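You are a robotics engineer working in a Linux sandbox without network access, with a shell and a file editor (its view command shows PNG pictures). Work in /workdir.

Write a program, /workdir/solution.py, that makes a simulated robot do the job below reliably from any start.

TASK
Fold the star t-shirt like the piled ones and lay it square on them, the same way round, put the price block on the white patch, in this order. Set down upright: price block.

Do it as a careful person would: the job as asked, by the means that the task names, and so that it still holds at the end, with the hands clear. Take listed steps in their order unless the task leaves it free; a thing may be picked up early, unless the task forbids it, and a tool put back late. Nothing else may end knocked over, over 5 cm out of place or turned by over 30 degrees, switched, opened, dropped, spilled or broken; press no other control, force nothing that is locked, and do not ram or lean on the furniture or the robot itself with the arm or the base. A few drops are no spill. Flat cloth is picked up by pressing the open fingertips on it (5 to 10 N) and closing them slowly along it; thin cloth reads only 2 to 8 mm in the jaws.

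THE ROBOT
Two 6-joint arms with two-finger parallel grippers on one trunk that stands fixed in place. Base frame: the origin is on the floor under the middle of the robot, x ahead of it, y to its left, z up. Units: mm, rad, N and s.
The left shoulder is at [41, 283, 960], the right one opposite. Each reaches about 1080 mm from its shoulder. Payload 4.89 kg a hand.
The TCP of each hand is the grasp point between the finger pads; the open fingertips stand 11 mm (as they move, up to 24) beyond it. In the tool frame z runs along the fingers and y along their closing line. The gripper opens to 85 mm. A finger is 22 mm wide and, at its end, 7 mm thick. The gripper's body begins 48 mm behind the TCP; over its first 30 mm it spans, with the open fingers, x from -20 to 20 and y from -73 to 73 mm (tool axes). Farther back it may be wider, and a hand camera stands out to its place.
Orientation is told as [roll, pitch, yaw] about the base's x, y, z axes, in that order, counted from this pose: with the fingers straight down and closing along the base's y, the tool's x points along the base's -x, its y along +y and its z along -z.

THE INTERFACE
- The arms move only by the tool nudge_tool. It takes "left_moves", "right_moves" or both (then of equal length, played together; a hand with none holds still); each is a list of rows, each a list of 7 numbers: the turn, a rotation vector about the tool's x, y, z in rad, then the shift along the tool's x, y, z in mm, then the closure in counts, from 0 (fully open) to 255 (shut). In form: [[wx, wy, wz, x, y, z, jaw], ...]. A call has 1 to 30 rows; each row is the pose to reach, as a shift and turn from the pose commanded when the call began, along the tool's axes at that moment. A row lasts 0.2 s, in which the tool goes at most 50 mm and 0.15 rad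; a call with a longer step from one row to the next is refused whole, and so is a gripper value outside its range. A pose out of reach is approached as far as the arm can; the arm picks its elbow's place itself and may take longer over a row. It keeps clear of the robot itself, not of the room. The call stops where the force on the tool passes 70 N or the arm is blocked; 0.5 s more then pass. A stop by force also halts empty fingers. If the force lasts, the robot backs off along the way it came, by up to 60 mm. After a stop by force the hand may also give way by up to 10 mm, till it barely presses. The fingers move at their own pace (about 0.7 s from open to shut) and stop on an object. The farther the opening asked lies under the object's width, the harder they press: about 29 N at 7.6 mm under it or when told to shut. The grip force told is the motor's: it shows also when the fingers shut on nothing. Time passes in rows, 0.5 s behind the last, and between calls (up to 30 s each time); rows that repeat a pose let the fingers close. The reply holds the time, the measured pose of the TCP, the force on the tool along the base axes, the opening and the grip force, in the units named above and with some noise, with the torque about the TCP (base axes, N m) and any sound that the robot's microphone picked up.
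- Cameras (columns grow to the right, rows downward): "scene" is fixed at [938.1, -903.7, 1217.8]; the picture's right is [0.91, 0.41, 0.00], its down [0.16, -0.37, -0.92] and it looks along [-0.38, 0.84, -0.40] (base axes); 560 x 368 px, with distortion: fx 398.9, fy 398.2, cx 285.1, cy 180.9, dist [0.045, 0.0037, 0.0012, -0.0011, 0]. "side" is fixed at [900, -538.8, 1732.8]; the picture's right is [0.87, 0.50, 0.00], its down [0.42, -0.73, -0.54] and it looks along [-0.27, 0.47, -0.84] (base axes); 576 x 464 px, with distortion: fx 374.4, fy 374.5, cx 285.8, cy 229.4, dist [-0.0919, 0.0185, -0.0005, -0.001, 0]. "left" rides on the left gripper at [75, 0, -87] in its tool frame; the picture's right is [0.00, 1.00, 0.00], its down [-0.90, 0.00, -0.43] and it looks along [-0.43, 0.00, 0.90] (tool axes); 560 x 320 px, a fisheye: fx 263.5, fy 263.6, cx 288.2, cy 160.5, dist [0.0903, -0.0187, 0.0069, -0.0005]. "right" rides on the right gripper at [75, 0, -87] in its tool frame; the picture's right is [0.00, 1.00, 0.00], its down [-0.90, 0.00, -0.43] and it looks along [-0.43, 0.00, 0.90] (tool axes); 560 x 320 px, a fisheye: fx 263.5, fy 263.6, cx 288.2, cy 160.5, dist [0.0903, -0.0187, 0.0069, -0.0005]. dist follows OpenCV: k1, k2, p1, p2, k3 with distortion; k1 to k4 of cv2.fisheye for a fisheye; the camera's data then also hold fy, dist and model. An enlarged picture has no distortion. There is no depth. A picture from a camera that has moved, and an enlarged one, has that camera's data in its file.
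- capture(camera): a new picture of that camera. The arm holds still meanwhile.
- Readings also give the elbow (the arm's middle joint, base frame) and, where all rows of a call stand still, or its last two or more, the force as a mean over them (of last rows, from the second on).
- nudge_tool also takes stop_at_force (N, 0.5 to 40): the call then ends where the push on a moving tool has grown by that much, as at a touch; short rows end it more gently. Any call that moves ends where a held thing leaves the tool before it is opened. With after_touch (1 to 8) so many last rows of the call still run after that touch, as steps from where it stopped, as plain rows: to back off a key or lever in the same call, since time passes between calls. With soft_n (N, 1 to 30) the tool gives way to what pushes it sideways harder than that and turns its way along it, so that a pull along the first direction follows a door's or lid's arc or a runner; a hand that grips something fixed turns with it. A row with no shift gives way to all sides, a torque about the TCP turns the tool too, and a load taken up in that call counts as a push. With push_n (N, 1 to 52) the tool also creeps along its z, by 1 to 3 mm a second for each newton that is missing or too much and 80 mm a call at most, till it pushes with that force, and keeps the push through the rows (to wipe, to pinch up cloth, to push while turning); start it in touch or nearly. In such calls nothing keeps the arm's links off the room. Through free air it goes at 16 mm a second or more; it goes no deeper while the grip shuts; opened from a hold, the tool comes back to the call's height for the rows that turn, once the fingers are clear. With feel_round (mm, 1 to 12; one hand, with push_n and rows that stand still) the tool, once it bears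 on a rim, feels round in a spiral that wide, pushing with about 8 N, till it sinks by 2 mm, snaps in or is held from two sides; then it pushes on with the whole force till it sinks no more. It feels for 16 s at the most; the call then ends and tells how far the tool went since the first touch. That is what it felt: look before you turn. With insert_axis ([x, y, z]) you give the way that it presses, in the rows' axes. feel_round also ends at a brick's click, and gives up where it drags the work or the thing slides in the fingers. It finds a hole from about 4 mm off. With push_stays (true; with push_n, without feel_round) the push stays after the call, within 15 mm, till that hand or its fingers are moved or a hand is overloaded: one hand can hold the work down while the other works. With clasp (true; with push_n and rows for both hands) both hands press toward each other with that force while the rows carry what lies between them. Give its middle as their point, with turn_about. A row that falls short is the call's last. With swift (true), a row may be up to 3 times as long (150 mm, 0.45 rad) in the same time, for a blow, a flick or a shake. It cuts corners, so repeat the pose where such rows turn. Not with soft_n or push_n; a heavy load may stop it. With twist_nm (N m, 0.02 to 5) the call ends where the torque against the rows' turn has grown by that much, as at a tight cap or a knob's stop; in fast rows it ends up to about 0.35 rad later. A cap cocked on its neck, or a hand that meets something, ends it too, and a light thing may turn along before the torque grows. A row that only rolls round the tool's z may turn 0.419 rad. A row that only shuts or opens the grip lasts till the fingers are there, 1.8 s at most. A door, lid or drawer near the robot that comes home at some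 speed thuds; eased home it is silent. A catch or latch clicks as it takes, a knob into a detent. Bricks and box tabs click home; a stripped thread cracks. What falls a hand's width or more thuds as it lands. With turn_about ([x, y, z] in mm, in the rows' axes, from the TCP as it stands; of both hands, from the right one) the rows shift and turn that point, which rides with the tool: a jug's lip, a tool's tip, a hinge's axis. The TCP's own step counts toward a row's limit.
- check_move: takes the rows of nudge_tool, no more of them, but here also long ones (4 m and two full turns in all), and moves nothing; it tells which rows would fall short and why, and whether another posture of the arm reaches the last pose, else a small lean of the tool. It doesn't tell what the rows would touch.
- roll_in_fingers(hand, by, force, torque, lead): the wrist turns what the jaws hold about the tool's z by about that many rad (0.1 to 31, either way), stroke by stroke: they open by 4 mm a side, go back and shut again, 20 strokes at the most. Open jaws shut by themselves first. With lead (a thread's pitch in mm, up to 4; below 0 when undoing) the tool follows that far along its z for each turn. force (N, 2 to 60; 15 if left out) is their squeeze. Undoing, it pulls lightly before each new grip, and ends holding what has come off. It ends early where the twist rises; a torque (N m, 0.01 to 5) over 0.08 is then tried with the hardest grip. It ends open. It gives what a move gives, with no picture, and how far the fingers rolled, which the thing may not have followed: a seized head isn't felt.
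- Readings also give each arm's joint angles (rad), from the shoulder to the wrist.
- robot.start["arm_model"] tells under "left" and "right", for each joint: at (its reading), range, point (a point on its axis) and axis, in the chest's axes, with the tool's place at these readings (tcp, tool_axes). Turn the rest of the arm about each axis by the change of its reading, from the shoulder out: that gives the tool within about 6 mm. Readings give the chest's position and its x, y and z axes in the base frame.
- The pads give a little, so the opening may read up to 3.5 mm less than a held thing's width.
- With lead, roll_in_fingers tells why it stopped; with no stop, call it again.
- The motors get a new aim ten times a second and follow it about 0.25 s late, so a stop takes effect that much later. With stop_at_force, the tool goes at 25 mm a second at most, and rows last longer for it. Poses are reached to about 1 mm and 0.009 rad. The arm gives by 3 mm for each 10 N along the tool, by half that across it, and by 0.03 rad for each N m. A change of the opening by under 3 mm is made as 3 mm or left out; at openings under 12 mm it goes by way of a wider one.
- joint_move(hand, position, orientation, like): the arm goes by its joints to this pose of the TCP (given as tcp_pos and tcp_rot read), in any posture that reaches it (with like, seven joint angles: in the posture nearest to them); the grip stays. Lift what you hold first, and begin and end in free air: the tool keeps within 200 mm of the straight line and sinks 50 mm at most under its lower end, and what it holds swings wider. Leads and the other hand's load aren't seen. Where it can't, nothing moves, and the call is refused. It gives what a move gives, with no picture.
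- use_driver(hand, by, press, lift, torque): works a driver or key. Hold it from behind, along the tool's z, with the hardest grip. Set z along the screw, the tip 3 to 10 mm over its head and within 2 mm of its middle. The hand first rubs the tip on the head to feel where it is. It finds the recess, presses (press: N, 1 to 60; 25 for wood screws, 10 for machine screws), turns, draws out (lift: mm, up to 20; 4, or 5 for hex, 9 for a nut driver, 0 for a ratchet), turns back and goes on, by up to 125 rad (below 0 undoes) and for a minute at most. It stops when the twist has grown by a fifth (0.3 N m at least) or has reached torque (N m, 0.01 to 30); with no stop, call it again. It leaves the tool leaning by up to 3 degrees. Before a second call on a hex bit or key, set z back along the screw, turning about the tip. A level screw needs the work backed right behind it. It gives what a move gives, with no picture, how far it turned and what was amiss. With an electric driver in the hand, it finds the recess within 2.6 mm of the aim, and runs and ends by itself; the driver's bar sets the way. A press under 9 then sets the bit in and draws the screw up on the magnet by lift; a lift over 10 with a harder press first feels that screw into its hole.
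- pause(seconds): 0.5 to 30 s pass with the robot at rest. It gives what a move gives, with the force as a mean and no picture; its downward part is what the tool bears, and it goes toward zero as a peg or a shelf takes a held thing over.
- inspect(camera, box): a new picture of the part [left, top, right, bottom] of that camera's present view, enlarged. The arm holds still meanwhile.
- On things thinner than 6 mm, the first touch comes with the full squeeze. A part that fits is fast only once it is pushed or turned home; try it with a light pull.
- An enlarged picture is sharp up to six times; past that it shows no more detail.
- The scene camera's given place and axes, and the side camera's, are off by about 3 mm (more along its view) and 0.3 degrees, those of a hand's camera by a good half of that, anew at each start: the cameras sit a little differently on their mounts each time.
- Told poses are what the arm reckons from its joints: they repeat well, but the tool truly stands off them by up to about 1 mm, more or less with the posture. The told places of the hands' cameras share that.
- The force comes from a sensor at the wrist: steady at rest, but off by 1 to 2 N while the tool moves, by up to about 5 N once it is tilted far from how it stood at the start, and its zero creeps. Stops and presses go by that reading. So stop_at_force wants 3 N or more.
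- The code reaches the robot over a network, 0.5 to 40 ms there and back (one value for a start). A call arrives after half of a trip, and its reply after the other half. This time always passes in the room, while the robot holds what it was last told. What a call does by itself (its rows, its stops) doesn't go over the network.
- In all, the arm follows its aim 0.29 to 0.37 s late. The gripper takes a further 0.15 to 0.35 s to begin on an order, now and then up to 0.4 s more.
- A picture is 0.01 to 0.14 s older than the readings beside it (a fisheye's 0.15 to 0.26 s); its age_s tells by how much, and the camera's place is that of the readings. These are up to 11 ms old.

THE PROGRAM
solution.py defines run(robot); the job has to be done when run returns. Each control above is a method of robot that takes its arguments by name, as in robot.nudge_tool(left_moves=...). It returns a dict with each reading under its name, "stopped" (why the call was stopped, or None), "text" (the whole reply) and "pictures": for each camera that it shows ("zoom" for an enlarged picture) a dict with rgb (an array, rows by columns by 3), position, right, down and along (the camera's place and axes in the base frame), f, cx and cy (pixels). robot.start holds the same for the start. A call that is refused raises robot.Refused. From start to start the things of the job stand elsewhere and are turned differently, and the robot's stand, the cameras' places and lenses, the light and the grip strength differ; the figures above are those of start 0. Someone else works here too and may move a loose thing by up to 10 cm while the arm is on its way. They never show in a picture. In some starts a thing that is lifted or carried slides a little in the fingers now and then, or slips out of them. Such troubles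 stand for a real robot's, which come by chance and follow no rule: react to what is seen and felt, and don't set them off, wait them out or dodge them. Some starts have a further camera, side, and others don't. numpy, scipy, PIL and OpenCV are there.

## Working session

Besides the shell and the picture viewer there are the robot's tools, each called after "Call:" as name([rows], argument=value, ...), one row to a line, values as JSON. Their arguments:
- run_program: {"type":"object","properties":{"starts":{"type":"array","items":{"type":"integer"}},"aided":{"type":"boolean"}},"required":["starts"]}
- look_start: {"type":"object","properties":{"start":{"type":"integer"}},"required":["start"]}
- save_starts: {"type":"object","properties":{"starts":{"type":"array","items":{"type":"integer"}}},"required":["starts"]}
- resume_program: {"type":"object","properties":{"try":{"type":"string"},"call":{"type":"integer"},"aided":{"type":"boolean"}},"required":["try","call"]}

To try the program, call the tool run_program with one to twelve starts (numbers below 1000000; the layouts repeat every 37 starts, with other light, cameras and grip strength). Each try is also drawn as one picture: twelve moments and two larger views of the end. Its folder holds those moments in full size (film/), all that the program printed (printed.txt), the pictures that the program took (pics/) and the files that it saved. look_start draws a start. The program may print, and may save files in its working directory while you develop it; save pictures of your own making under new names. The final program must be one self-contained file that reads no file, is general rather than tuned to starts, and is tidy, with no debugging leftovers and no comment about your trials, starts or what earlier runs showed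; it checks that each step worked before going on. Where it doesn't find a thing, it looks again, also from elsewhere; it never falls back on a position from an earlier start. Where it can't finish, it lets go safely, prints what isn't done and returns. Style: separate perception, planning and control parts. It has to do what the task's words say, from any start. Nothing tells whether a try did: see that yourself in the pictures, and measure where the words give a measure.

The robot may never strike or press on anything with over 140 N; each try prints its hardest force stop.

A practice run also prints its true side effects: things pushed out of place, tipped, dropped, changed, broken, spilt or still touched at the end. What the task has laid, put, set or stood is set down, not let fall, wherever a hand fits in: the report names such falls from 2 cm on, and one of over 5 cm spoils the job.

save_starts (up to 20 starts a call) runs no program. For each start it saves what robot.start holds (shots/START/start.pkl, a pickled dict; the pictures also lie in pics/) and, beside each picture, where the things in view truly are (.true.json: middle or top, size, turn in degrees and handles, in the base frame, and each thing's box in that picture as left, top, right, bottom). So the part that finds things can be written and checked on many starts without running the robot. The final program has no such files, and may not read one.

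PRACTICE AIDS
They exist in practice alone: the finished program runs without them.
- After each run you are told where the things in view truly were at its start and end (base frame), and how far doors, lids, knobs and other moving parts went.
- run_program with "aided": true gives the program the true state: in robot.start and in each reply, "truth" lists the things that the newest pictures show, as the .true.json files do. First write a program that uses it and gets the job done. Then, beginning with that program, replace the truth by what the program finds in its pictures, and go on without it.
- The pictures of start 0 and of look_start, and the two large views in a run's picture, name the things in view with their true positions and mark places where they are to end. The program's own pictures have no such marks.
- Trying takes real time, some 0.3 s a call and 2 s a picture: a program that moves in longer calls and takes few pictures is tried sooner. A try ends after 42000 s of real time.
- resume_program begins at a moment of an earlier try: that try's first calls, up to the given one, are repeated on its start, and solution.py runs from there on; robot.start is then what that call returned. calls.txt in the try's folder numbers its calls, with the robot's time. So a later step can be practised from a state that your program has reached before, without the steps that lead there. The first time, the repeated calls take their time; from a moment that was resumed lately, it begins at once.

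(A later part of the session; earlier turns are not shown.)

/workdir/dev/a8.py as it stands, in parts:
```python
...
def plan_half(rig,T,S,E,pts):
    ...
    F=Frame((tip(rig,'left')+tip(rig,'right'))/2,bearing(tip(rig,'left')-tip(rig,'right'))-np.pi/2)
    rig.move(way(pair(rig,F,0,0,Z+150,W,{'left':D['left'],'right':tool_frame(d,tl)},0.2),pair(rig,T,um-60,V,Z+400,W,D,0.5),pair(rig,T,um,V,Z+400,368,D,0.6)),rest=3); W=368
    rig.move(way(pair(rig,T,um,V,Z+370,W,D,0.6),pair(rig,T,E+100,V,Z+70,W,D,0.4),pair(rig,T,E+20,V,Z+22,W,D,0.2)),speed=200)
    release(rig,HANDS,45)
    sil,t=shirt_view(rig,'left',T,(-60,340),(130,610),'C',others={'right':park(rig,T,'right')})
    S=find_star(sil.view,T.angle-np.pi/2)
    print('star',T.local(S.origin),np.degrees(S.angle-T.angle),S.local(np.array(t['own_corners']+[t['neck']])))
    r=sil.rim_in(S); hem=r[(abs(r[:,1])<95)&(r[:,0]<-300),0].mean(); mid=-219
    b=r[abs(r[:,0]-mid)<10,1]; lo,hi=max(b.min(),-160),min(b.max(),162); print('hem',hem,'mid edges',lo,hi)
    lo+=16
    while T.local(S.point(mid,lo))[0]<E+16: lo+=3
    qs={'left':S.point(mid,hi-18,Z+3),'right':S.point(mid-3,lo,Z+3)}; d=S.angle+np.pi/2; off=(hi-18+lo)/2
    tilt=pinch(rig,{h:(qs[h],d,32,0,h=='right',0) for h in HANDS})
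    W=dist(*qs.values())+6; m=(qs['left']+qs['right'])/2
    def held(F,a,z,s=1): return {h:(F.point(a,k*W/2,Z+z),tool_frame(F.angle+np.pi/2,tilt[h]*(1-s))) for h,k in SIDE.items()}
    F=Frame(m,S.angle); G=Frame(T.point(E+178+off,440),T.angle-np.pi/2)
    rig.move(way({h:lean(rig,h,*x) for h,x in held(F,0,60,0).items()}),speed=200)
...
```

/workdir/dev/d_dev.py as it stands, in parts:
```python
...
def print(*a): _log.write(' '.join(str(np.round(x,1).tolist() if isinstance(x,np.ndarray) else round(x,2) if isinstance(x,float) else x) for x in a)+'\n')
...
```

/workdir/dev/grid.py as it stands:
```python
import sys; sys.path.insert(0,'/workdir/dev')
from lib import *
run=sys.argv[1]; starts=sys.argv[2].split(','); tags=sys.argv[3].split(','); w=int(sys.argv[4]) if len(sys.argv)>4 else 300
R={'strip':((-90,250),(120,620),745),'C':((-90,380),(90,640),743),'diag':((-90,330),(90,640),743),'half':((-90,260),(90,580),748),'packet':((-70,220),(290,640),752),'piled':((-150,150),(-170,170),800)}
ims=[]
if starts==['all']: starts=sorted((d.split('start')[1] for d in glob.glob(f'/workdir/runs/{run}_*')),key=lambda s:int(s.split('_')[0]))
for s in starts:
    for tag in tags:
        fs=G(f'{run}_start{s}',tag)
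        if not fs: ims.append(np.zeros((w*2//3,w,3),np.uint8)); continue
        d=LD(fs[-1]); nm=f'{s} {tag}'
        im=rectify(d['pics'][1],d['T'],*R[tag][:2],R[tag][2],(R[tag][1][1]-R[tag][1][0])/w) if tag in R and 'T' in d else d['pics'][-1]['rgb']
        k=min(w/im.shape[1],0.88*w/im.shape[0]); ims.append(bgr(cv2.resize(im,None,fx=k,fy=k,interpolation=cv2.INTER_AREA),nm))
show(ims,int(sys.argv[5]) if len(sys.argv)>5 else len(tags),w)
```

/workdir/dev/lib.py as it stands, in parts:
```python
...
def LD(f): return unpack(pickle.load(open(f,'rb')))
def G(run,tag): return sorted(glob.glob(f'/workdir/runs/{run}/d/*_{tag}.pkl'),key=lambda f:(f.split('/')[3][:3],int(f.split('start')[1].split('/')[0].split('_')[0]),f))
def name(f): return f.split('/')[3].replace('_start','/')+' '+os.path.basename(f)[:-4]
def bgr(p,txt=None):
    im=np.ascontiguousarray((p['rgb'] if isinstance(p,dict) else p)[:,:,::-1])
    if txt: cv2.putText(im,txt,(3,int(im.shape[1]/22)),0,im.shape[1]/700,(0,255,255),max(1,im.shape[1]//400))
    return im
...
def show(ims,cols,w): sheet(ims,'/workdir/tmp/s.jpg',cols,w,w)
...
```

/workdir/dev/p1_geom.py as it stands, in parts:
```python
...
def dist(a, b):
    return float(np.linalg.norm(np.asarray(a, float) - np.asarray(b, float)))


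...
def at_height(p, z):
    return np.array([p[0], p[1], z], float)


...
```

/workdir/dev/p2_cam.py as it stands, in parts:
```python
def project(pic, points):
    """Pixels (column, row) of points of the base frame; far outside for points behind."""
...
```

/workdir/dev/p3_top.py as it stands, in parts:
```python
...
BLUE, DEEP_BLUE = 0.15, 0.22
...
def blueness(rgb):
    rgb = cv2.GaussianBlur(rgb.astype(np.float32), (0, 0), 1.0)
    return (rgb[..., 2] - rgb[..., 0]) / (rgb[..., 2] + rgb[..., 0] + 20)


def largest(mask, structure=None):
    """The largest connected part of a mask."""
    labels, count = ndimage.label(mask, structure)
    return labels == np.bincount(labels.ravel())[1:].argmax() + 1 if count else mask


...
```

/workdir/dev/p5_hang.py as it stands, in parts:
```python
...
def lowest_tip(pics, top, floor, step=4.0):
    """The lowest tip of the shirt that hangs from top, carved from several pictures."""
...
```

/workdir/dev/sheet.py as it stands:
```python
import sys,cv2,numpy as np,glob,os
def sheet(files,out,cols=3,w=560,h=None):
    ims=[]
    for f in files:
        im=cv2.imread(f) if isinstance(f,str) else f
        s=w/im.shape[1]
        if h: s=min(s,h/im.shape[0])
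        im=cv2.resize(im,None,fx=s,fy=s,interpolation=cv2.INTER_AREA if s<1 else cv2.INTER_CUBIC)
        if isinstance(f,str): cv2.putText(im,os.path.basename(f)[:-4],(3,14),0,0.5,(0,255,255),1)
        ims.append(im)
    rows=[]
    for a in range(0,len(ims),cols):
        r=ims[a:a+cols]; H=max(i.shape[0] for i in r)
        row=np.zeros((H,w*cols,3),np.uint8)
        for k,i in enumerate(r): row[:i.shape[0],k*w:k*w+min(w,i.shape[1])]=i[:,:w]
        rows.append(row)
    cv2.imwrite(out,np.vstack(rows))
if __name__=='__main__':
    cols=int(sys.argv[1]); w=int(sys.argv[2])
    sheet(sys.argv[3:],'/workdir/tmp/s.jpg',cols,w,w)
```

View /workdir/tmp/s.jpg

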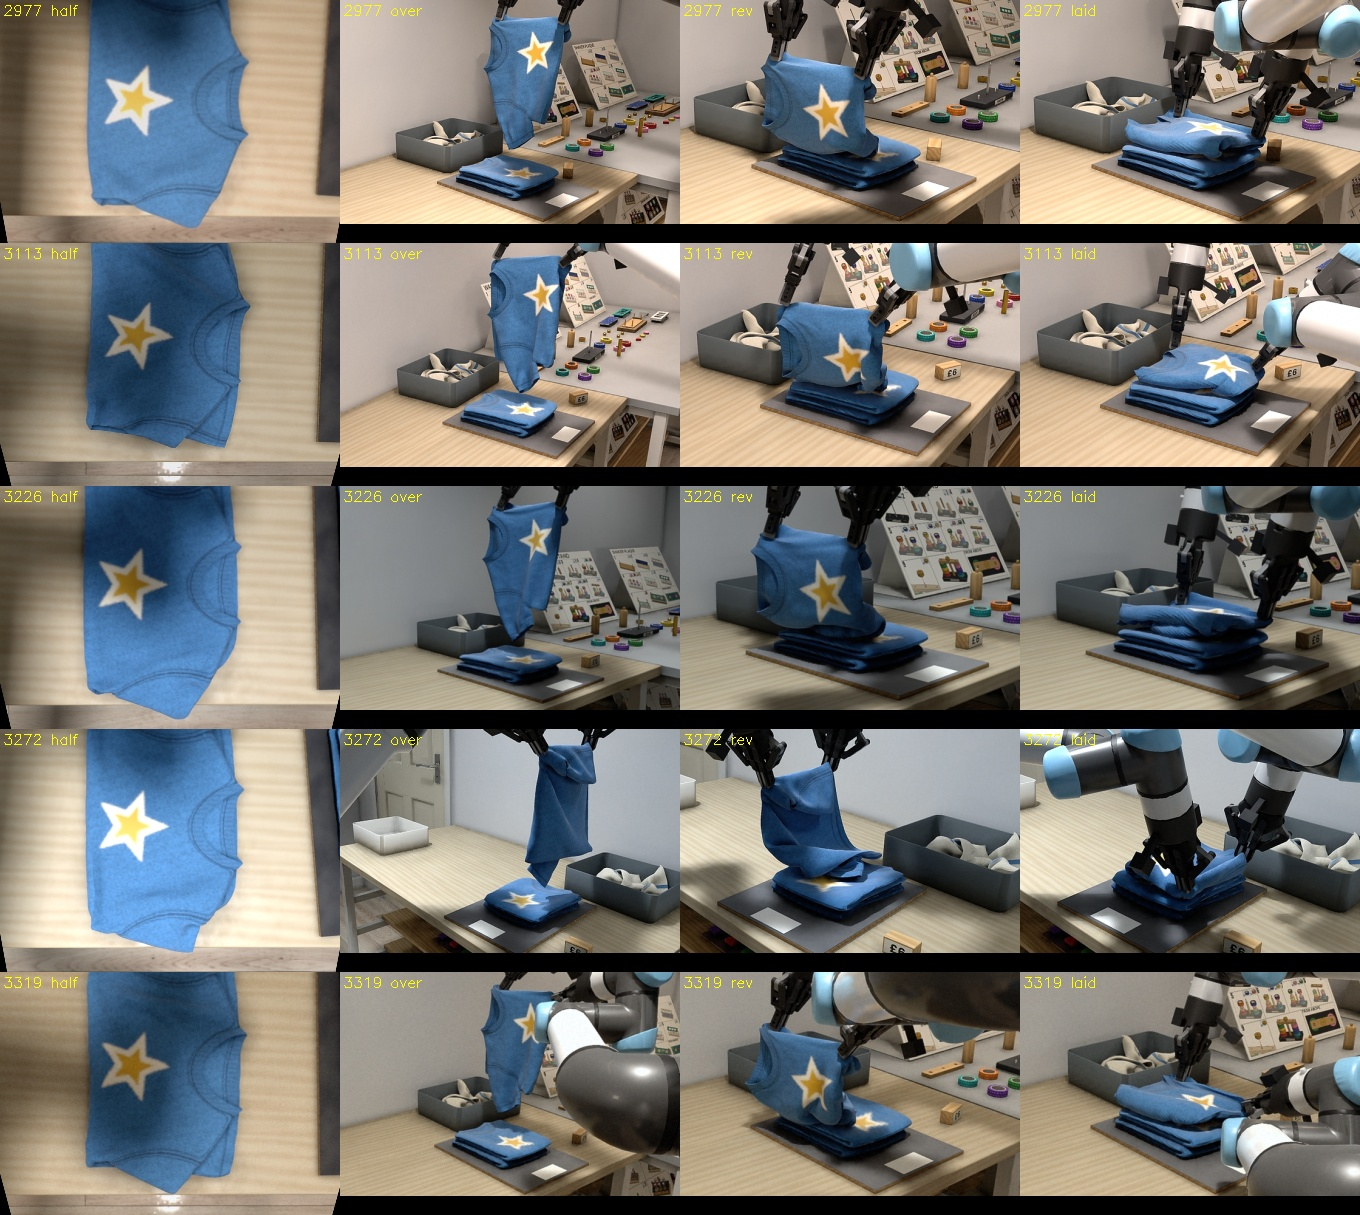

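```bash
cd /workdir; for s in 2977 3226 3272; do sed -n '/^half -/,/^piled \[\[-/p' runs/017_start$s/log.txt | cut -c1-190; done; sed -n '/^piled \[\[-/,$p' runs/017_start3001/log.txt | cut -c1-200; sed -n '/^piled \[\[-/,$p' runs/017_start2977/log.txt | cut -c1-200
```

```text
half -90.02 fold -227.52 0.01 end -28.91 truth [[-33.0, 146.3], [-68.9, -131.7], [-70.9, -141.7], [-121.0, 165.3], [-10.9, 1.3]]
   t=114.4 r=1791 n=12 l:[626, 386, 926] F[0.3, 0.4, -0.1] gap 34.5/0.1  
pinch tilt {'left': np.float64(0.3), 'right': np.float64(0.0)}
   t=116.6 r=1793 n=7 l:[626, 325, 834] F[0.0, 0.1, 0.2] gap 34.5/0.0 r:[625, 136, 830] F[0.2, -0.2, -0.1] gap 46.1/0.0  
   t=117.9 r=1806 n=3 l:[626, 325, 768] F[-0.8, -0.4, 10.2] gap 34.8/0.7 r:[626, 136, 764] F[-0.2, -0.6, 5.9] gap 46.7/1.1  
   t=120.4 r=1873 n=9 l:[627, 325, 769] F[1.5, -0.7, 8.4] gap 3.5/25.7 r:[626, 136, 767] F[2.2, 2.8, 8.2] gap 4.1/25.9  
   t=122.5 r=1926 n=7 r:[625, 165, 832] F[-0.1, 0.3, -1.1] gap 4.1/25.8 l:[626, 325, 796] F[-0.1, 0.5, -0.1] gap 3.2/25.6  
   truth [[846, 132, 742], [601, 180, 779], [582, 190, 766], [885, 228, 747]] [699.0, 125.0, 779.0] 0.44
PINCH gaps 3.2 4.1 [[-23.0, 124.3], [-70.9, -120.7], [-80.9, -139.7], [-119.0, 163.3]]
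te 0.3
duo (0, 0) [0.3, 0.25]
   t=125.5 r=1983 n=11 l:[737, 324, 1143] F[0.3, -2.1, -0.4] gap 3.2/25.9 r:[735, 130, 1140] F[0.0, 2.2, -1.6] gap 3.5/25.9  
duo (0, 0.3, np.float64(0.3)) [0.3, 0.3]
   t=131.2 r=2061 n=24 l:[670, -192, 1171] F[0.7, 0.7, 0.5] gap 3.2/26.3 r:[861, -206, 1172] F[-1.6, 0.2, -1.1] gap 3.5/26.2  
   truth [[865, -232, 914], [846, -205, 1112], [793, -227, 1037], [797, -171, 837]] [891.0, -200.0, 1075.0] 0.12
   t=133.9 r=2101 n=10 l:[677, -23, 975] F[0.9, 0.6, 0.8] gap 3.2/26.0 r:[868, -38, 974] F[-1.7, 0.0, -0.7] gap 3.5/26.7  
   t=136.7 r=2157 n=10 l:[670, -205, 831] F[0.9, 1.0, 1.7] gap 3.2/25.9 r:[860, -221, 832] F[-1.9, 1.0, 0.0] gap 3.5/25.5  
   t=139.9 r=2210 n=9 l:[660, -205, 963] F[-1.1, 0.4, 0.5] gap 26.1/0.1 r:[861, -230, 963] F[0.2, 0.2, -0.9] gap 26.4/0.2  
   t=144.0 r=2213 n=17 r:[786, -130, 1097] F[-0.2, -0.3, -0.3] gap 85.3/0.0 l:[544, 525, 980] F[0.2, -0.2, 0.6] gap 85.3/0.0  
piled [[89, -19], [66, -63], [21, 9], [19, -38], [107, -8]] [51.0, 56.0, 74.0, 57.0] 0.26 top 92.0
piled [[-115.2, -82.1], [78.7, -105.3], [104.9, 60.7], [-102.1, 58.5]] [([777.0, -131.0, 779.0], -92.0), ([787.0, -130.0, 758.0], -95.0)] [777.0, -131.0, 0.0]
half -90.39 fold -226.11 -0.0 end -17.7 truth [[-18.6, 152.5], [-50.8, -112.7], [-75.4, -162.9], [-135.8, 176.7], [-13.6, 2.5]]
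   t=112.8 r=1556 n=12 l:[678, 365, 927] F[0.8, -0.1, -0.5] gap 34.5/0.1  
pinch tilt {'left': np.float64(0.3), 'right': np.float64(0.0)}
   t=116.0 r=1559 n=8 l:[679, 305, 834] F[0.3, 0.7, -0.2] gap 34.5/0.0 r:[676, 119, 832] F[-0.3, 0.2, -0.3] gap 41.2/0.0  
   t=117.3 r=1575 n=3 l:[680, 305, 769] F[1.5, -0.3, 8.6] gap 34.5/0.2 r:[676, 119, 765] F[-1.3, -0.1, 3.8] gap 41.6/0.4  
   t=120.3 r=1676 n=9 l:[679, 306, 769] F[0.4, 0.6, 8.0] gap 4.0/4.0 r:[676, 119, 767] F[2.1, 1.1, 9.7] gap 5.2/25.1  
   t=123.2 r=1754 n=7 r:[676, 148, 830] F[-0.2, -0.2, -0.9] gap 4.8/23.7 l:[679, 306, 796] F[0.5, 0.3, -0.2] gap 2.3/34.6  
   truth [[900, 105, 742], [657, 166, 802], [635, 176, 769], [947, 221, 749]] [747.0, 117.0, 775.0] 0.43
PINCH gaps 2.3 4.8 [[-13.4, 127.5], [-72.8, -115.9], [-82.6, -137.9], [-129.8, 173.7]]
te 0.3
duo (0, 0) [0.3, 0.35]
   t=126.2 r=1828 n=11 l:[791, 305, 1143] F[0.3, -0.8, -1.5] gap 2.3/35.1 r:[782, 111, 1138] F[-0.2, 0.9, -0.4] gap 4.8/23.7  
duo (0, 0.3, np.float64(0.3)) [0.3, 0.3]
   t=131.9 r=1951 n=24 l:[726, -207, 1170] F[2.8, -0.5, -0.1] gap 2.0/34.5 r:[914, -208, 1168] F[-2.1, -0.3, 0.3] gap 4.8/23.2  
   truth [[931, -253, 908], [901, -223, 1132], [856, -243, 1039], [842, -175, 829]] [941.0, -186.0, 1069.0] 0.14
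   t=134.9 r=2003 n=10 l:[722, -41, 976] F[1.7, 0.5, 0.3] gap 2.0/34.9 r:[910, -40, 971] F[-1.6, 0.5, 0.7] gap 4.8/23.5  
   t=137.6 r=2055 n=10 l:[728, -222, 831] F[1.6, 0.3, 1.1] gap 2.0/34.7 r:[917, -222, 829] F[-1.6, 0.8, 0.3] gap 4.8/23.7  
   t=140.5 r=2102 n=9 l:[718, -223, 963] F[0.6, -0.3, 0.8] gap 26.0/0.0 r:[919, -232, 961] F[0.0, 0.4, 0.1] gap 25.6/0.1  
   t=144.7 r=2105 n=17 r:[811, -139, 1094] F[-0.2, 0.5, -0.7] gap 85.2/0.1 l:[595, 500, 979] F[0.3, 0.3, 0.5] gap 85.2/0.1  
piled [[101, -36], [61, -99], [34, -9], [10, -30], [111, -4]] [51.0, 56.0, 66.0, 57.0] 0.27 top 96.0
piled [[-91.1, 56.2], [-110.9, -81.2], [106.0, -87.8], [121.2, 61.8]] [([826.0, -141.0, 779.0], -88.0), ([837.0, -136.0, 758.0], -90.0)] [826.0, -141.0, 0.0]
half -91.53 fold -224.1 -0.03 end -17.08 truth [[-26.1, 158.5], [-44.4, -129.1], [-71.0, -143.8], [-126.5, 172.8], [-11.9, 2.8]]
   t=113.6 r=1793 n=12 l:[635, 280, 928] F[0.7, -0.5, 0.4] gap 34.6/0.0  
pinch tilt {'left': np.float64(0.3), 'right': np.float64(0.0)}
   t=116.7 r=1796 n=8 l:[634, 220, 835] F[0.5, 0.1, 0.2] gap 34.6/0.1 r:[629, 38, 832] F[0.1, -0.2, 0.1] gap 41.3/0.0  
   t=118.0 r=1810 n=3 l:[634, 220, 769] F[-0.3, 0.8, 9.3] gap 34.6/0.6 r:[629, 38, 765] F[-0.3, -0.2, 6.3] gap 41.6/1.4  
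   t=120.4 r=1878 n=9 l:[635, 221, 769] F[0.7, 1.6, 7.4] gap 2.9/4.1 r:[628, 37, 767] F[3.0, 1.4, 8.9] gap 6.1/10.9  
   t=122.4 r=1926 n=7 r:[628, 67, 833] F[0.4, -0.7, -0.5] gap 4.5/39.9 l:[634, 220, 797] F[0.8, 0.0, -0.4] gap 1.9/40.0  
   truth [[859, 22, 742], [608, 73, 809], [609, 102, 766], [898, 126, 746]] [699.0, 34.0, 769.0] 0.43
PINCH gaps 1.9 4.5 [[-16.4, 134.7], [-60.7, -117.5], [-89.7, -117.3], [-121.5, 170.9]]
te 0.4
duo (0, 0) [0.3, 0.1]
   t=125.5 r=1977 n=11 l:[744, 218, 1142] F[0.3, -0.7, -0.4] gap 1.9/39.9 r:[740, 30, 1142] F[-0.3, 0.1, -0.4] gap 4.5/40.0  
duo (0, 0.3, np.float64(0.4)) [0.4, 0.3]
   t=131.1 r=2070 n=24 l:[679, -283, 1171] F[3.5, 0.1, -1.2] gap 1.9/40.5 r:[872, -275, 1172] F[-2.0, -0.1, -0.8] gap 4.5/40.0  
   truth [[894, -302, 900], [866, -284, 1143], [821, -293, 1091], [785, -243, 828]] [891.0, -248.0, 1064.0] 0.13
   t=133.9 r=2113 n=10 l:[665, -121, 977] F[2.0, -0.2, -0.4] gap 1.9/39.7 r:[855, -107, 974] F[-1.2, -0.6, -0.1] gap 4.5/39.6  
   t=137.5 r=2199 n=10 l:[684, -302, 833] F[2.2, 0.7, 0.1] gap 1.9/39.8 r:[873, -289, 830] F[-1.6, -0.2, -0.2] gap 4.5/40.7  
   t=140.6 r=2245 n=9 l:[671, -303, 963] F[1.3, -0.3, -0.2] gap 25.9/0.0 r:[874, -298, 962] F[-0.7, -0.2, -0.1] gap 26.2/0.0  
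   t=144.7 r=2247 n=17 r:[813, -208, 1095] F[0.5, -0.3, 0.3] gap 85.1/0.0 l:[545, 418, 978] F[0.8, -0.5, -0.2] gap 85.1/0.1  
piled [[98, -40], [75, -95], [21, -22], [8, -25], [109, 9]] [52.0, 53.0, 81.0, 50.0] 0.26 top 91.0
piled [[-107.4, 49.5], [-109.1, -81.0], [93.9, -92.3], [119.2, 62.9]] [([778.0, -214.0, 779.0], -84.0), ([790.0, -205.0, 758.0], -87.0)] [778.0, -214.0, 0.0]
piled [[-120.9, 42.4], [-107.9, -91.5], [75.8, -102.1], [107.3, 59.5]] [([871.0, -272.0, 779.0], -87.0), ([882.0, -267.0, 758.0], -90.0)] [871.0, -272.0, 0.0]
   t=167.5 r=2428 n=8 l:[768, 511, 1192] F[-0.4, -0.5, 0.4] gap 85.1/0.0 r:[819, -497, 951] F[0.1, 0.6, -0.9] gap 84.8/0.1  
   t=171.2 r=2433 n=14 l:[846, 380, 809] F[0.2, 0.1, 0.0] gap 2.8/16.8  
   t=174.2 r=2436 n=12 l:[908, 191, 919] F[-0.5, -0.3, -0.1] gap 30.0/0.1  
   t=179.4 r=2440 n=18 r:[783, -498, 764] F[1.8, 0.1, 2.4] gap 26.0/20.7  
   t=182.7 r=2457 n=13 r:[698, -273, 780] F[0.3, -0.7, -1.2] gap 26.0/21.1  
   t=183.7 r=2462 n=4 r:[698, -272, 778] F[-0.2, 0.2, 0.6] gap 26.0/20.6 stopped in row 2 (right hand): the force on the tool changed by as much as was asked; the commanded pose now lies on the 
   t=186.0 r=2464 n=5 r:[697, -273, 869] F[0.5, 0.7, -1.1] gap 50.1/0.0  
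   t=189.2 r=2466 n=13 r:[729, -272, 957] F[0.2, -0.2, -1.2] gap 85.1/0.0  
piled [[-115.2, -82.1], [78.7, -105.3], [104.9, 60.7], [-102.1, 58.5]] [([777.0, -131.0, 779.0], -92.0), ([787.0, -130.0, 758.0], -95.0)] [777.0, -131.0, 0.0]
   t=146.8 r=2217 n=10 l:[756, 669, 1216] F[0.5, 0.1, 0.0] gap 85.3/0.1 r:[724, -299, 954] F[0.1, 0.0, 0.4] gap 85.3/0.0  
   t=150.5 r=2222 n=14 l:[803, 537, 808] F[-0.9, -0.3, 3.0] gap 2.9/21.8  
   t=153.6 r=2225 n=12 l:[836, 372, 919] F[-0.4, 0.6, -0.2] gap 29.9/0.1  
   t=159.5 r=2229 n=22 r:[686, -301, 765] F[-0.3, 0.1, -0.1] gap 0.0/20.7  
   t=162.8 r=2232 n=13 r:[603, -117, 782] F[-0.2, -0.3, -0.5] gap 0.0/20.9  
   t=164.2 r=2235 n=4 r:[603, -117, 772] F[0.5, -0.8, 0.5] gap 0.0/21.1 stopped in row 4 (right hand): the force on the tool changed by as much as was asked; the commanded pose now lies on the 
   t=166.5 r=2253 n=5 r:[603, -117, 862] F[0.2, -0.1, -0.8] gap 50.5/0.0  
   t=169.8 r=2255 n=13 r:[634, -115, 956] F[0.1, -0.2, 0.2] gap 85.3/0.2  
```

```bash
cd /workdir; python3 dev/grid.py 017 2888,2977,3001,3094,3113,3158,3226,3272,3319 end 440 3; for d in runs/01[67]_*; do echo $(basename $d) $(grep -h "^star\|^hem\|^half -" $d/log.txt | head -3 | sed 's/truth//; s/mid edges//' | tr -d '[],' | awk '/^star/{printf "C hem0 %d %d hem1 %d %d | ",$5,$6,$7,$8} /^hem/{printf "hem %d lo %d hi %d | ",$2,$3,$4} /^half/{k=($8=="inner")?10:8; printf "fold %d %s end %d h0 %d %d h1 %d %d",$4,$5,$7,$k,$(k+1),$(k+2),$(k+3)}') $(grep -h "^piled.*top" $d/log.txt | awk '{print "top",$NF}'); done
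```

```text
016_start2444 C hem0 -429 155 hem1 -416 -128 | hem -432 lo -134 hi 153 | fold -212 -0.04 end 21 h0 -9 173 h1 20 -138 top 84.0
016_start2488 C hem0 -434 151 hem1 -433 -123 | hem -434 lo -138 hi 162 | fold -213 -0.03 end 4 h0 -9 162 h1 2 -132 top 85.0
016_start2533 C hem0 -427 151 hem1 -439 -151 | hem -437 lo -149 hi 161 | fold -220 -0.04 end -3 h0 -26 160 h1 -19 -140 top 85.0
016_start2557 C hem0 -436 138 hem1 -407 -144 | hem -435 lo -136 hi 161 | fold -210 -0.05 end 15 h0 -11 172 h1 7 -134 top 82.0
016_start2601 C hem0 -425 142 hem1 -386 -66 | hem -424 lo -141 hi 155 | fold -213 -0.01 end 5 h0 -5 158 h1 -18 -140 top 85.0
016_start2650
016_start2669 C hem0 -425 148 hem1 -390 -124 | hem -414 lo -119 hi 159 |
016_start2714 C hem0 -436 127 hem1 -436 -127 | hem -431 lo -121 hi 154 | fold -209 -0.02 end 13 h0 -8 171 h1 -22 -105 top 86.0
016_start2763 C hem0 -434 136 hem1 -440 -139 | hem -434 lo -136 hi 158 | fold -214 -0.04 end 2 h0 -16 169 h1 -16 -138 top 84.0
016_start2782
016_start2828 C hem0 -435 123 hem1 -433 -123 | hem -421 lo -149 hi 160 | fold -211 0.0 end 13 h0 11 132 h1 -9 -135 top 92.0
016_start2875 C hem0 -429 136 hem1 -445 -119 | hem -431 lo -139 hi 162 | fold -209 -0.05 end 28 h0 1 162 h1 25 -132 top 86.0
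017_start2888 C hem0 -430 147 hem1 -437 -106 | hem -433 lo -134 hi 158 | fold -230 -0.0 end -28 h0 -33 155 h1 -68 -113 top 96.0
017_start2932
017_start2977 C hem0 -434 145 hem1 -436 -107 | hem -433 lo -132 hi 157 | fold -227 0.01 end -28 h0 -33 146 h1 -68 -131 top 92.0
017_start3001 C hem0 -428 145 hem1 -431 -96 | hem -427 lo -133 hi 158 | fold -227 -0.01 end -27 h0 -32 157 h1 -57 -138 top 92.0
017_start3045
017_start3094 C hem0 -428 128 hem1 -411 -130 | hem -423 lo -130 hi 160 | fold -221 -0.04 end -8 h0 -36 161 h1 -12 -121 top 86.0
017_start3113 C hem0 -424 111 hem1 -375 -153 | hem -408 lo -122 hi 155 | fold -226 -0.0 end -15 h0 -43 154 h1 -21 -146 top 96.0
017_start3158 C hem0 -433 156 hem1 -430 -144 | hem -434 lo -154 hi 161 | fold -225 0.0 end -26 h0 -27 155 h1 -67 -145 top 91.0
017_start3207
017_start3226 C hem0 -433 126 hem1 -370 -65 | hem -430 lo -148 hi 158 | fold -226 -0.0 end -17 h0 -18 152 h1 -50 -112 top 96.0
017_start3272 C hem0 -430 130 hem1 -426 -143 | hem -426 lo -149 hi 156 | fold -224 -0.03 end -17 h0 -26 158 h1 -44 -129 top 91.0
017_start3319 C hem0 -429 87 hem1 -400 -153 | hem -404 lo -136 hi 149 | fold -221 -0.04 end -9 h0 -21 160 h1 -15 -148 top 93.0
```

View /workdir/tmp/s.jpg

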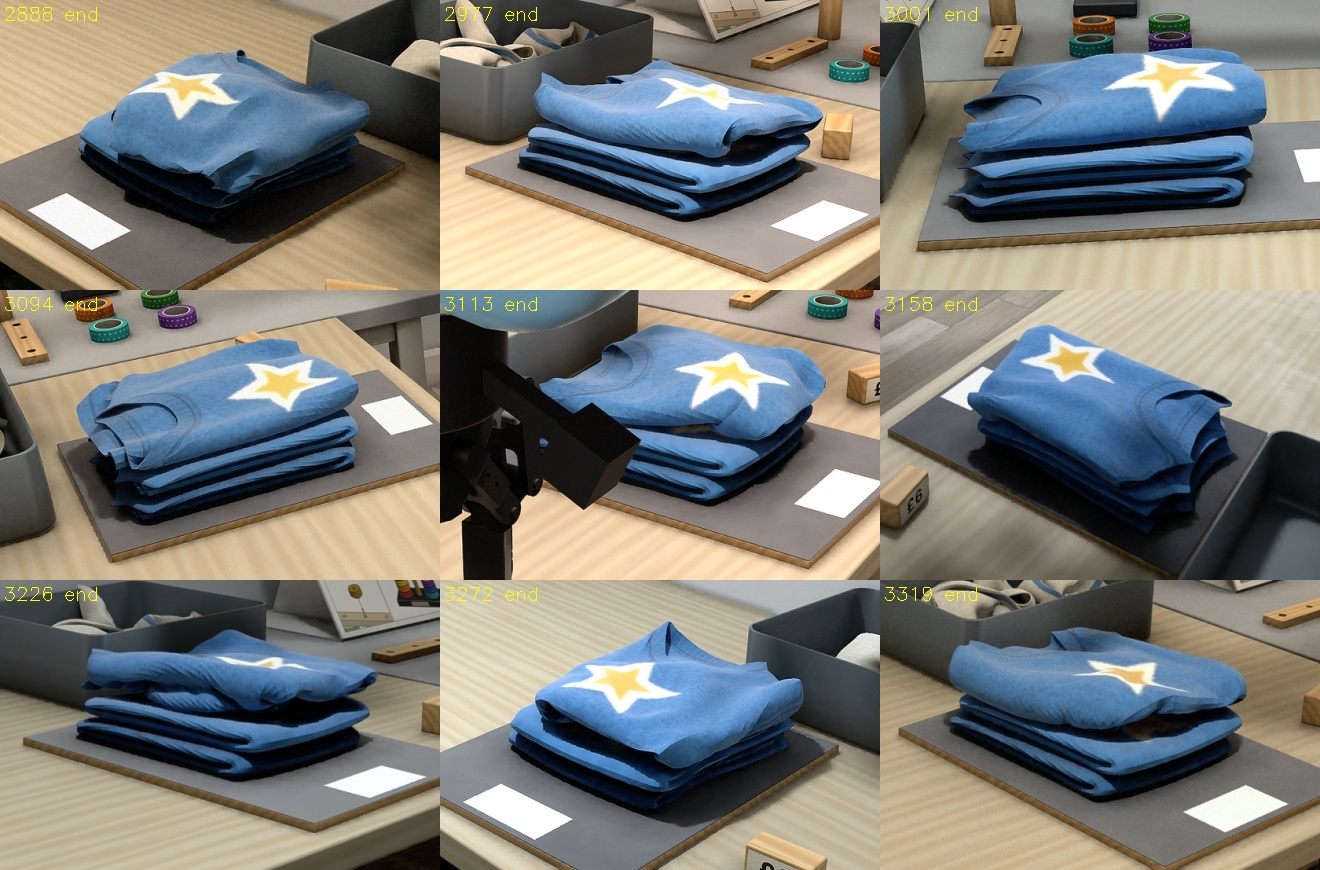

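```bash
cd /workdir; cat > tmp/hang3.py <<'E'
import sys,time; sys.path.insert(0,'/workdir/dev')
from lib import *
for f in('p3_top.py','p5_hang.py'): exec(open('/workdir/dev/'+f).read())
ims=[]
for f in G('017_*','hang'):
    d=LD(f)
    if not os.path.basename(f).startswith('05'): continue
    oc=np.array(d['truth'][-1]['own_corners']); g=lowest_tip(d['pics'],d['top'],765)
    print(name(f),(oc-d['top']).round().tolist()[1:3],(g-d['top']).round(),[round(dist(d['truth'][k]['own_corners'][1],oc[1])) for k in(0,1)],[round(p['position'][2]-g[2]) for p in d['pics']])
    if name(f)[4:8] not in('2932','3045','3207','2888','3226'): continue
    for p in d['pics']:
        im=bgr(p)
        for q,c in((oc[1],(0,255,0)),(oc[2],(255,255,0)),(g,(0,0,255))): cv2.circle(im,tuple(int(x) for x in project(p,q)),5,c,2)
        ims.append(bgr(cv2.rotate(im[60:,130:430,::-1],cv2.ROTATE_180),name(f)))
show(ims,6,230)
E
python3 tmp/hang3.py
```

```text
017/2888 05_hang [[-73.0, -11.0, -441.0], [16.0, 77.0, -423.0]] [ -66.  -14. -435.] [4, 1] [-6, -6, -2]
017/2932 05_hang [[-32.0, 64.0, -446.0], [19.0, -19.0, -427.0]] [  10.  -29. -431.] [4, 1] [-10, -10, -8]
017/2977 05_hang [[-64.0, 4.0, -440.0], [29.0, 35.0, -415.0]] [ -54.   -0. -435.] [11, 2] [-7, -6, -2]
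017/3001 05_hang [[-48.0, 67.0, -440.0], [23.0, -4.0, -422.0]] [ -41.   53. -435.] [4, 1] [-7, -6, -1]
017/3045 05_hang [[-40.0, 26.0, -448.0], [34.0, 4.0, -433.0]] [  39.  -13. -439.] [5, 1] [-2, -2, -1]
017/3094 05_hang [[-84.0, 20.0, -448.0], [3.0, 41.0, -432.0]] [ -80.   10. -443.] [14, 8] [2, 2, -5]
017/3113 05_hang [[-62.0, 60.0, -439.0], [-1.0, -9.0, -428.0]] [ -68.   59. -431.] [9, 1] [-10, -10, -1]
017/3158 05_hang [[-40.0, 30.0, -453.0], [-14.0, 28.0, -424.0]] [ -43.   28. -447.] [1, 1] [6, 6, -1]
017/3207 05_hang [[-43.0, 62.0, -443.0], [18.0, -14.0, -427.0]] [   6.  -30. -427.] [8, 1] [-15, -14, -13]
017/3226 05_hang [[-22.0, 58.0, -442.0], [21.0, -12.0, -429.0]] [ -38.   51. -435.] [17, 1] [-6, -6, -5]
017/3272 05_hang [[-37.0, 62.0, -443.0], [40.0, -18.0, -428.0]] [ -26.   56. -435.] [10, 1] [-7, -7, -6]
017/3319 05_hang [[-49.0, 51.0, -437.0], [31.0, 9.0, -423.0]] [ -46.   45. -427.] [1, 1] [-15, -14, -6]
```

View /workdir/tmp/s.jpg

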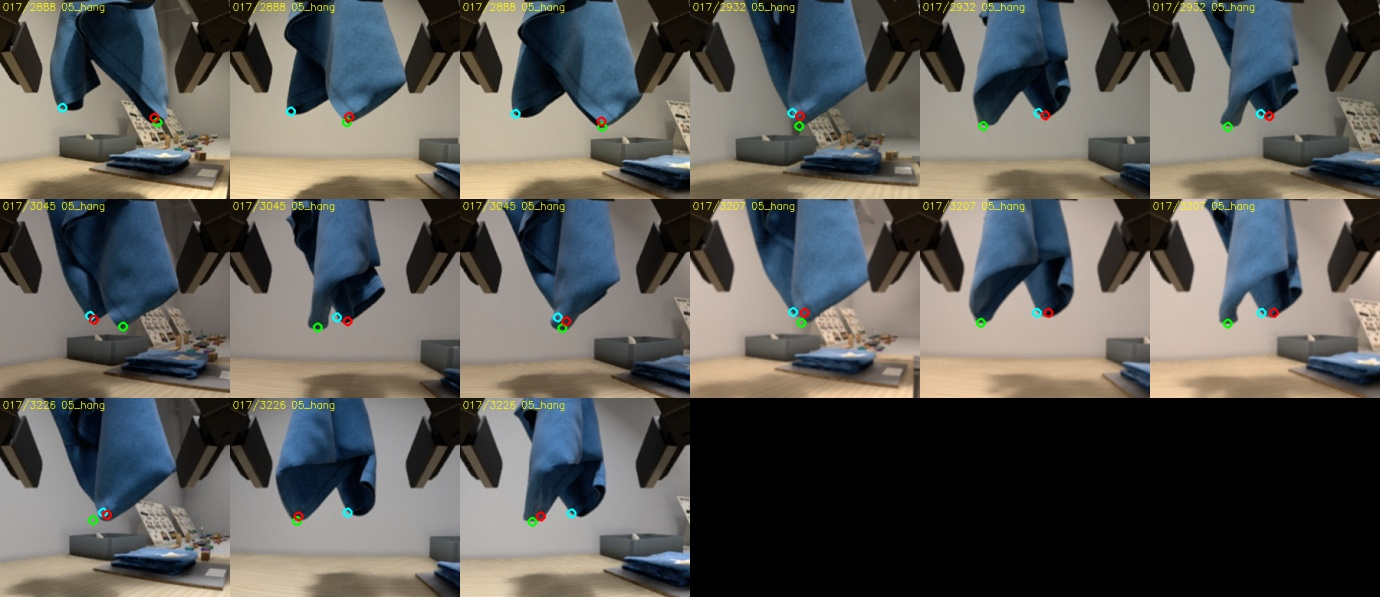

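```bash
cd /workdir; cat > dev/p5_hang.py <<'E'


def cloth_mask(rgb):
    """The shirt's pixels: blue ones, and the black insides of its openings beside them."""
    blue = blueness(rgb) > DEEP_BLUE
    dark = cv2.GaussianBlur(rgb, (0, 0), 1.0).max(-1) < 35
    return ndimage.binary_dilation(blue, iterations=30, mask=blue | dark)


def lowest_tip(pics, top, floor, step=4.0):
    """The lowest tip of the shirt that hangs from top, carved from level pictures; of two, the nearer one."""
    across = np.arange(-180, 181, step)
    heights = np.arange(floor, top[2] - 120, step)
    grid = np.stack(np.meshgrid(top[0] + across, top[1] + across, heights, indexing="ij"), -1)
    cells = np.arange(grid.size // 3)
    for pic in pics:
        swaying = ndimage.maximum_filter1d(cloth_mask(pic["rgb"]), 9, axis=1)
        pixels = project(pic, grid.reshape(-1, 3)[cells])
        cells = cells[ndimage.map_coordinates(swaying, pixels.T[::-1], order=0)]
    solid = np.zeros(grid.shape[:3], bool)
    solid.flat[cells] = True
    body = largest(solid, np.ones((3, 3, 3)))
    if body.sum() * step**3 < 2e4:
        return None
    low = np.flatnonzero(body.any((0, 1)))[0]
    labels, count = ndimage.label(body[..., low:low + 4], np.ones((3, 3, 3)))
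    tips = []
    for k in range(1, count + 1):
        part = grid[..., low:low + 4, :][labels == k]
        z = part[:, 2].min()
        tips.append(at_height(np.average(part, 0, np.exp((z - part[:, 2]) / 2.5)), z))
    return min(tips, key=lambda p: p[2] + 0.1 * dist(p, pics[-1]["position"]))
E
python3 tmp/hang.py '017_*' all
```

```text
017/2932 07_hang right [-81.  27.  13.] 2nd [-87.  24.  23.] moved 2 0.15
017/2932 09_hang right [-73.  -9.  16.] 2nd [-72. -12.  24.] moved 5 0.13
017/2932 11_hang right [-9. -3. 20.] 2nd [-44.  10.  31.] moved 1 0.13
017/3226 05_hang left [-15.  -7.   7.] 2nd [ 43. -70.  13.] moved 17 0.14
left 12 [ 3.18075548 -4.84499184  7.5       ] [12.60093171 17.03879505 17.84834768 18.08653391]
right 21 [-1.61439482 -1.28225821 -2.        ] [ 6.2782832  11.01449095 22.29540961 75.48596214]
```

```bash
cd /workdir; cat > tmp/v.py <<'E'
import sys; sys.path.insert(0,'/workdir/dev')
from lib import *
ims=[]
for s in sys.argv[1].split(','):
    for spec in sys.argv[2].split(','):
        tag,k=spec.split(':'); fs=G(f'*_start{s}',tag)
        if not fs: ims.append(np.zeros((100,100,3),np.uint8)); continue
        p=LD(fs[-1])['pics'][int(k)]; w=int(sys.argv[3]); im=p['rgb']; f=min(w/im.shape[1],0.7*w/im.shape[0]); ims.append(bgr(cv2.resize(im,None,fx=f,fy=f,interpolation=cv2.INTER_AREA),f'{s} {spec} {im.shape[1]}x{im.shape[0]}'))
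show(ims,int(sys.argv[4]) if len(sys.argv)>4 else len(sys.argv[2].split(',')),int(sys.argv[3]))
E
python3 tmp/v.py 2888,2932,3045,3158 survey:0,survey:1,near_right:1,near_left:1 400
```

```text
(no output)
```

View /workdir/tmp/s.jpg

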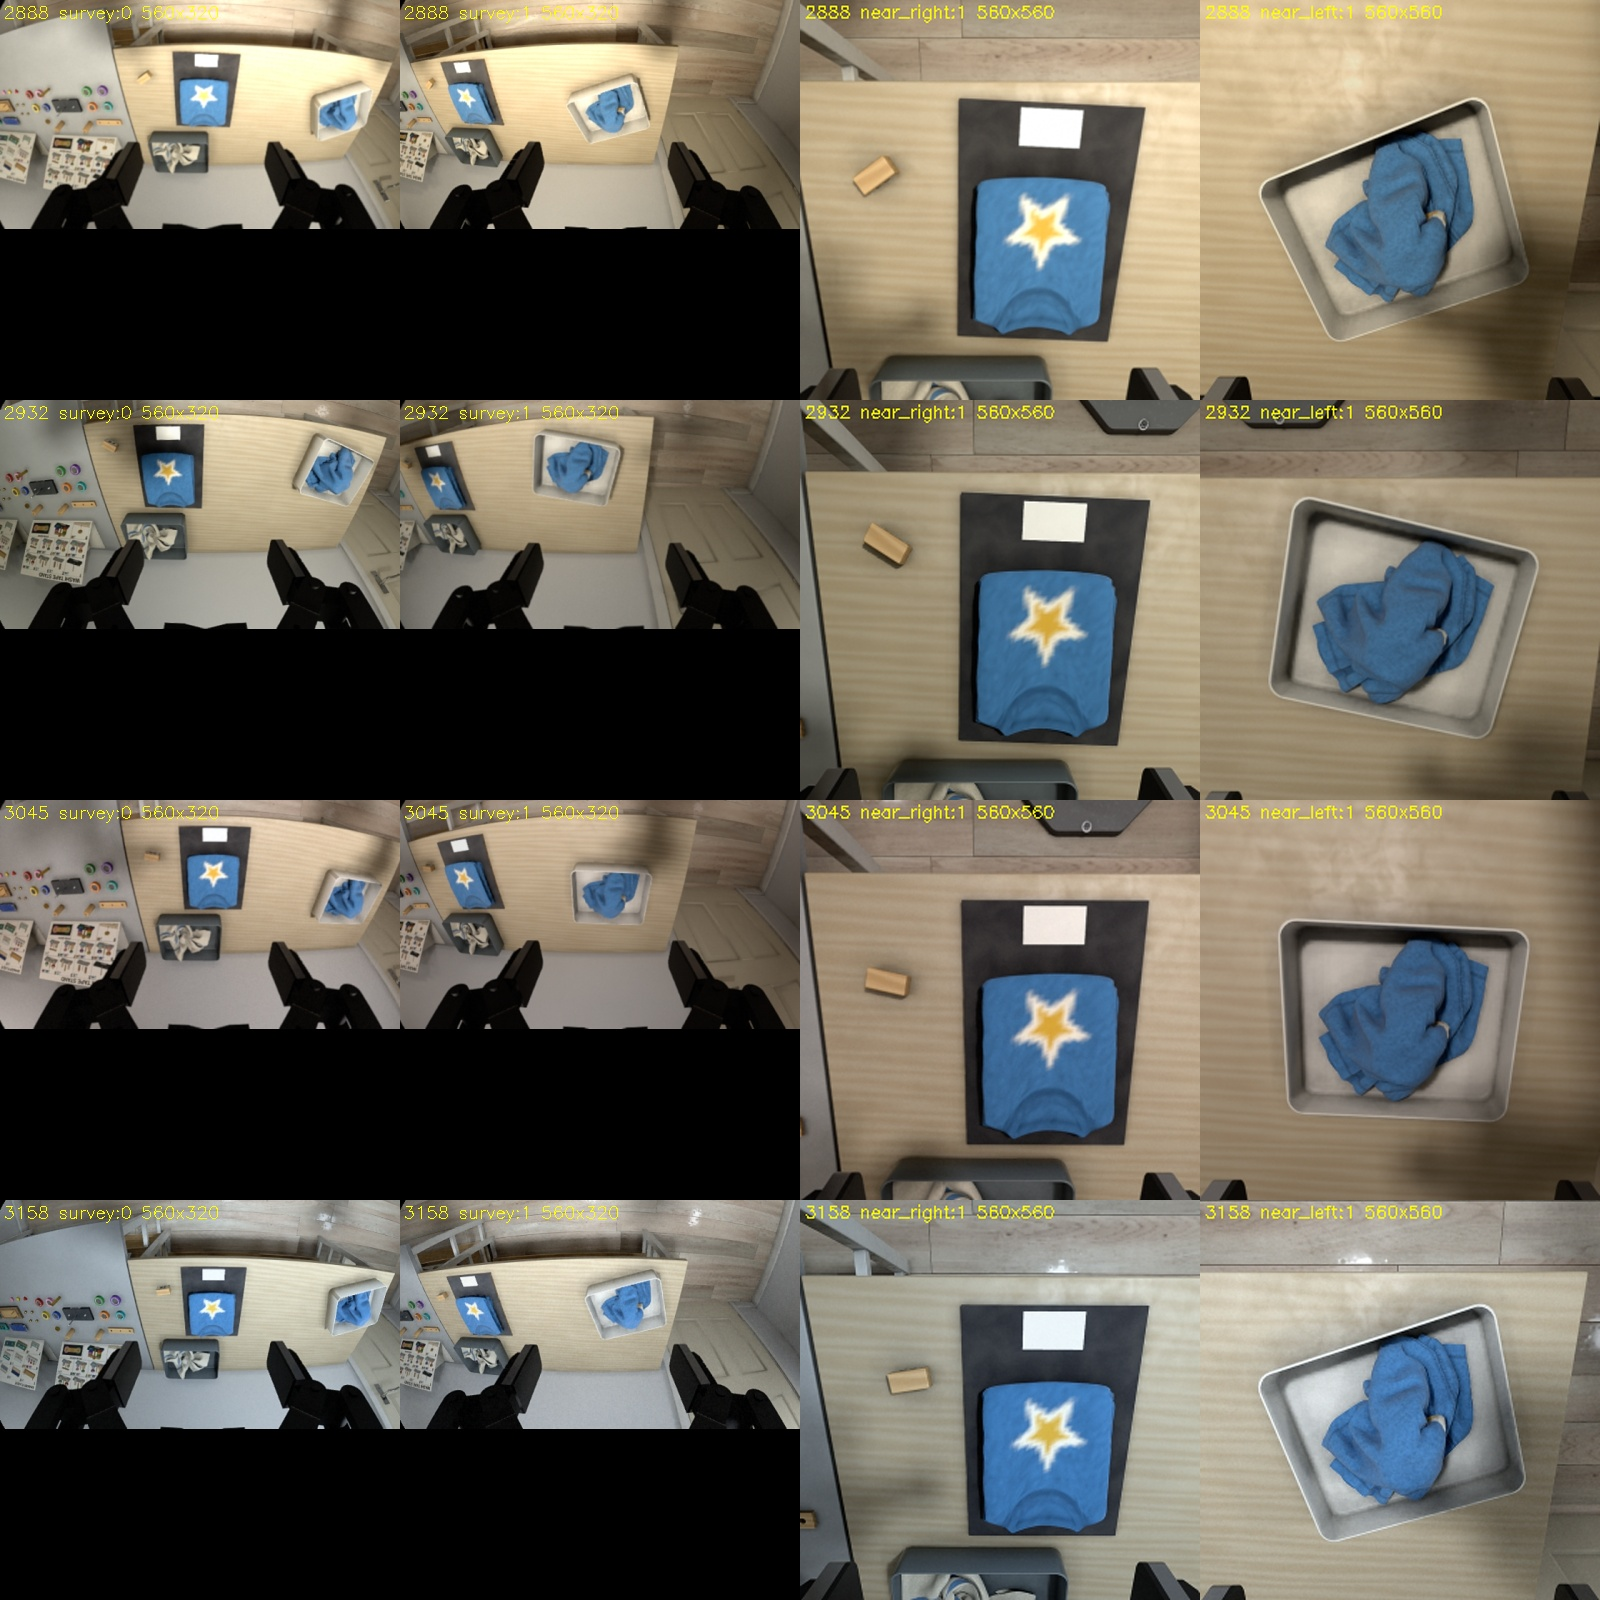

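```bash
cd /workdir; python3 tmp/v.py 2888,2977,3001,3094,3158,3319 again_right:1,again_left:1,carry:0,placed:1 330
```

```text
(no output)
```

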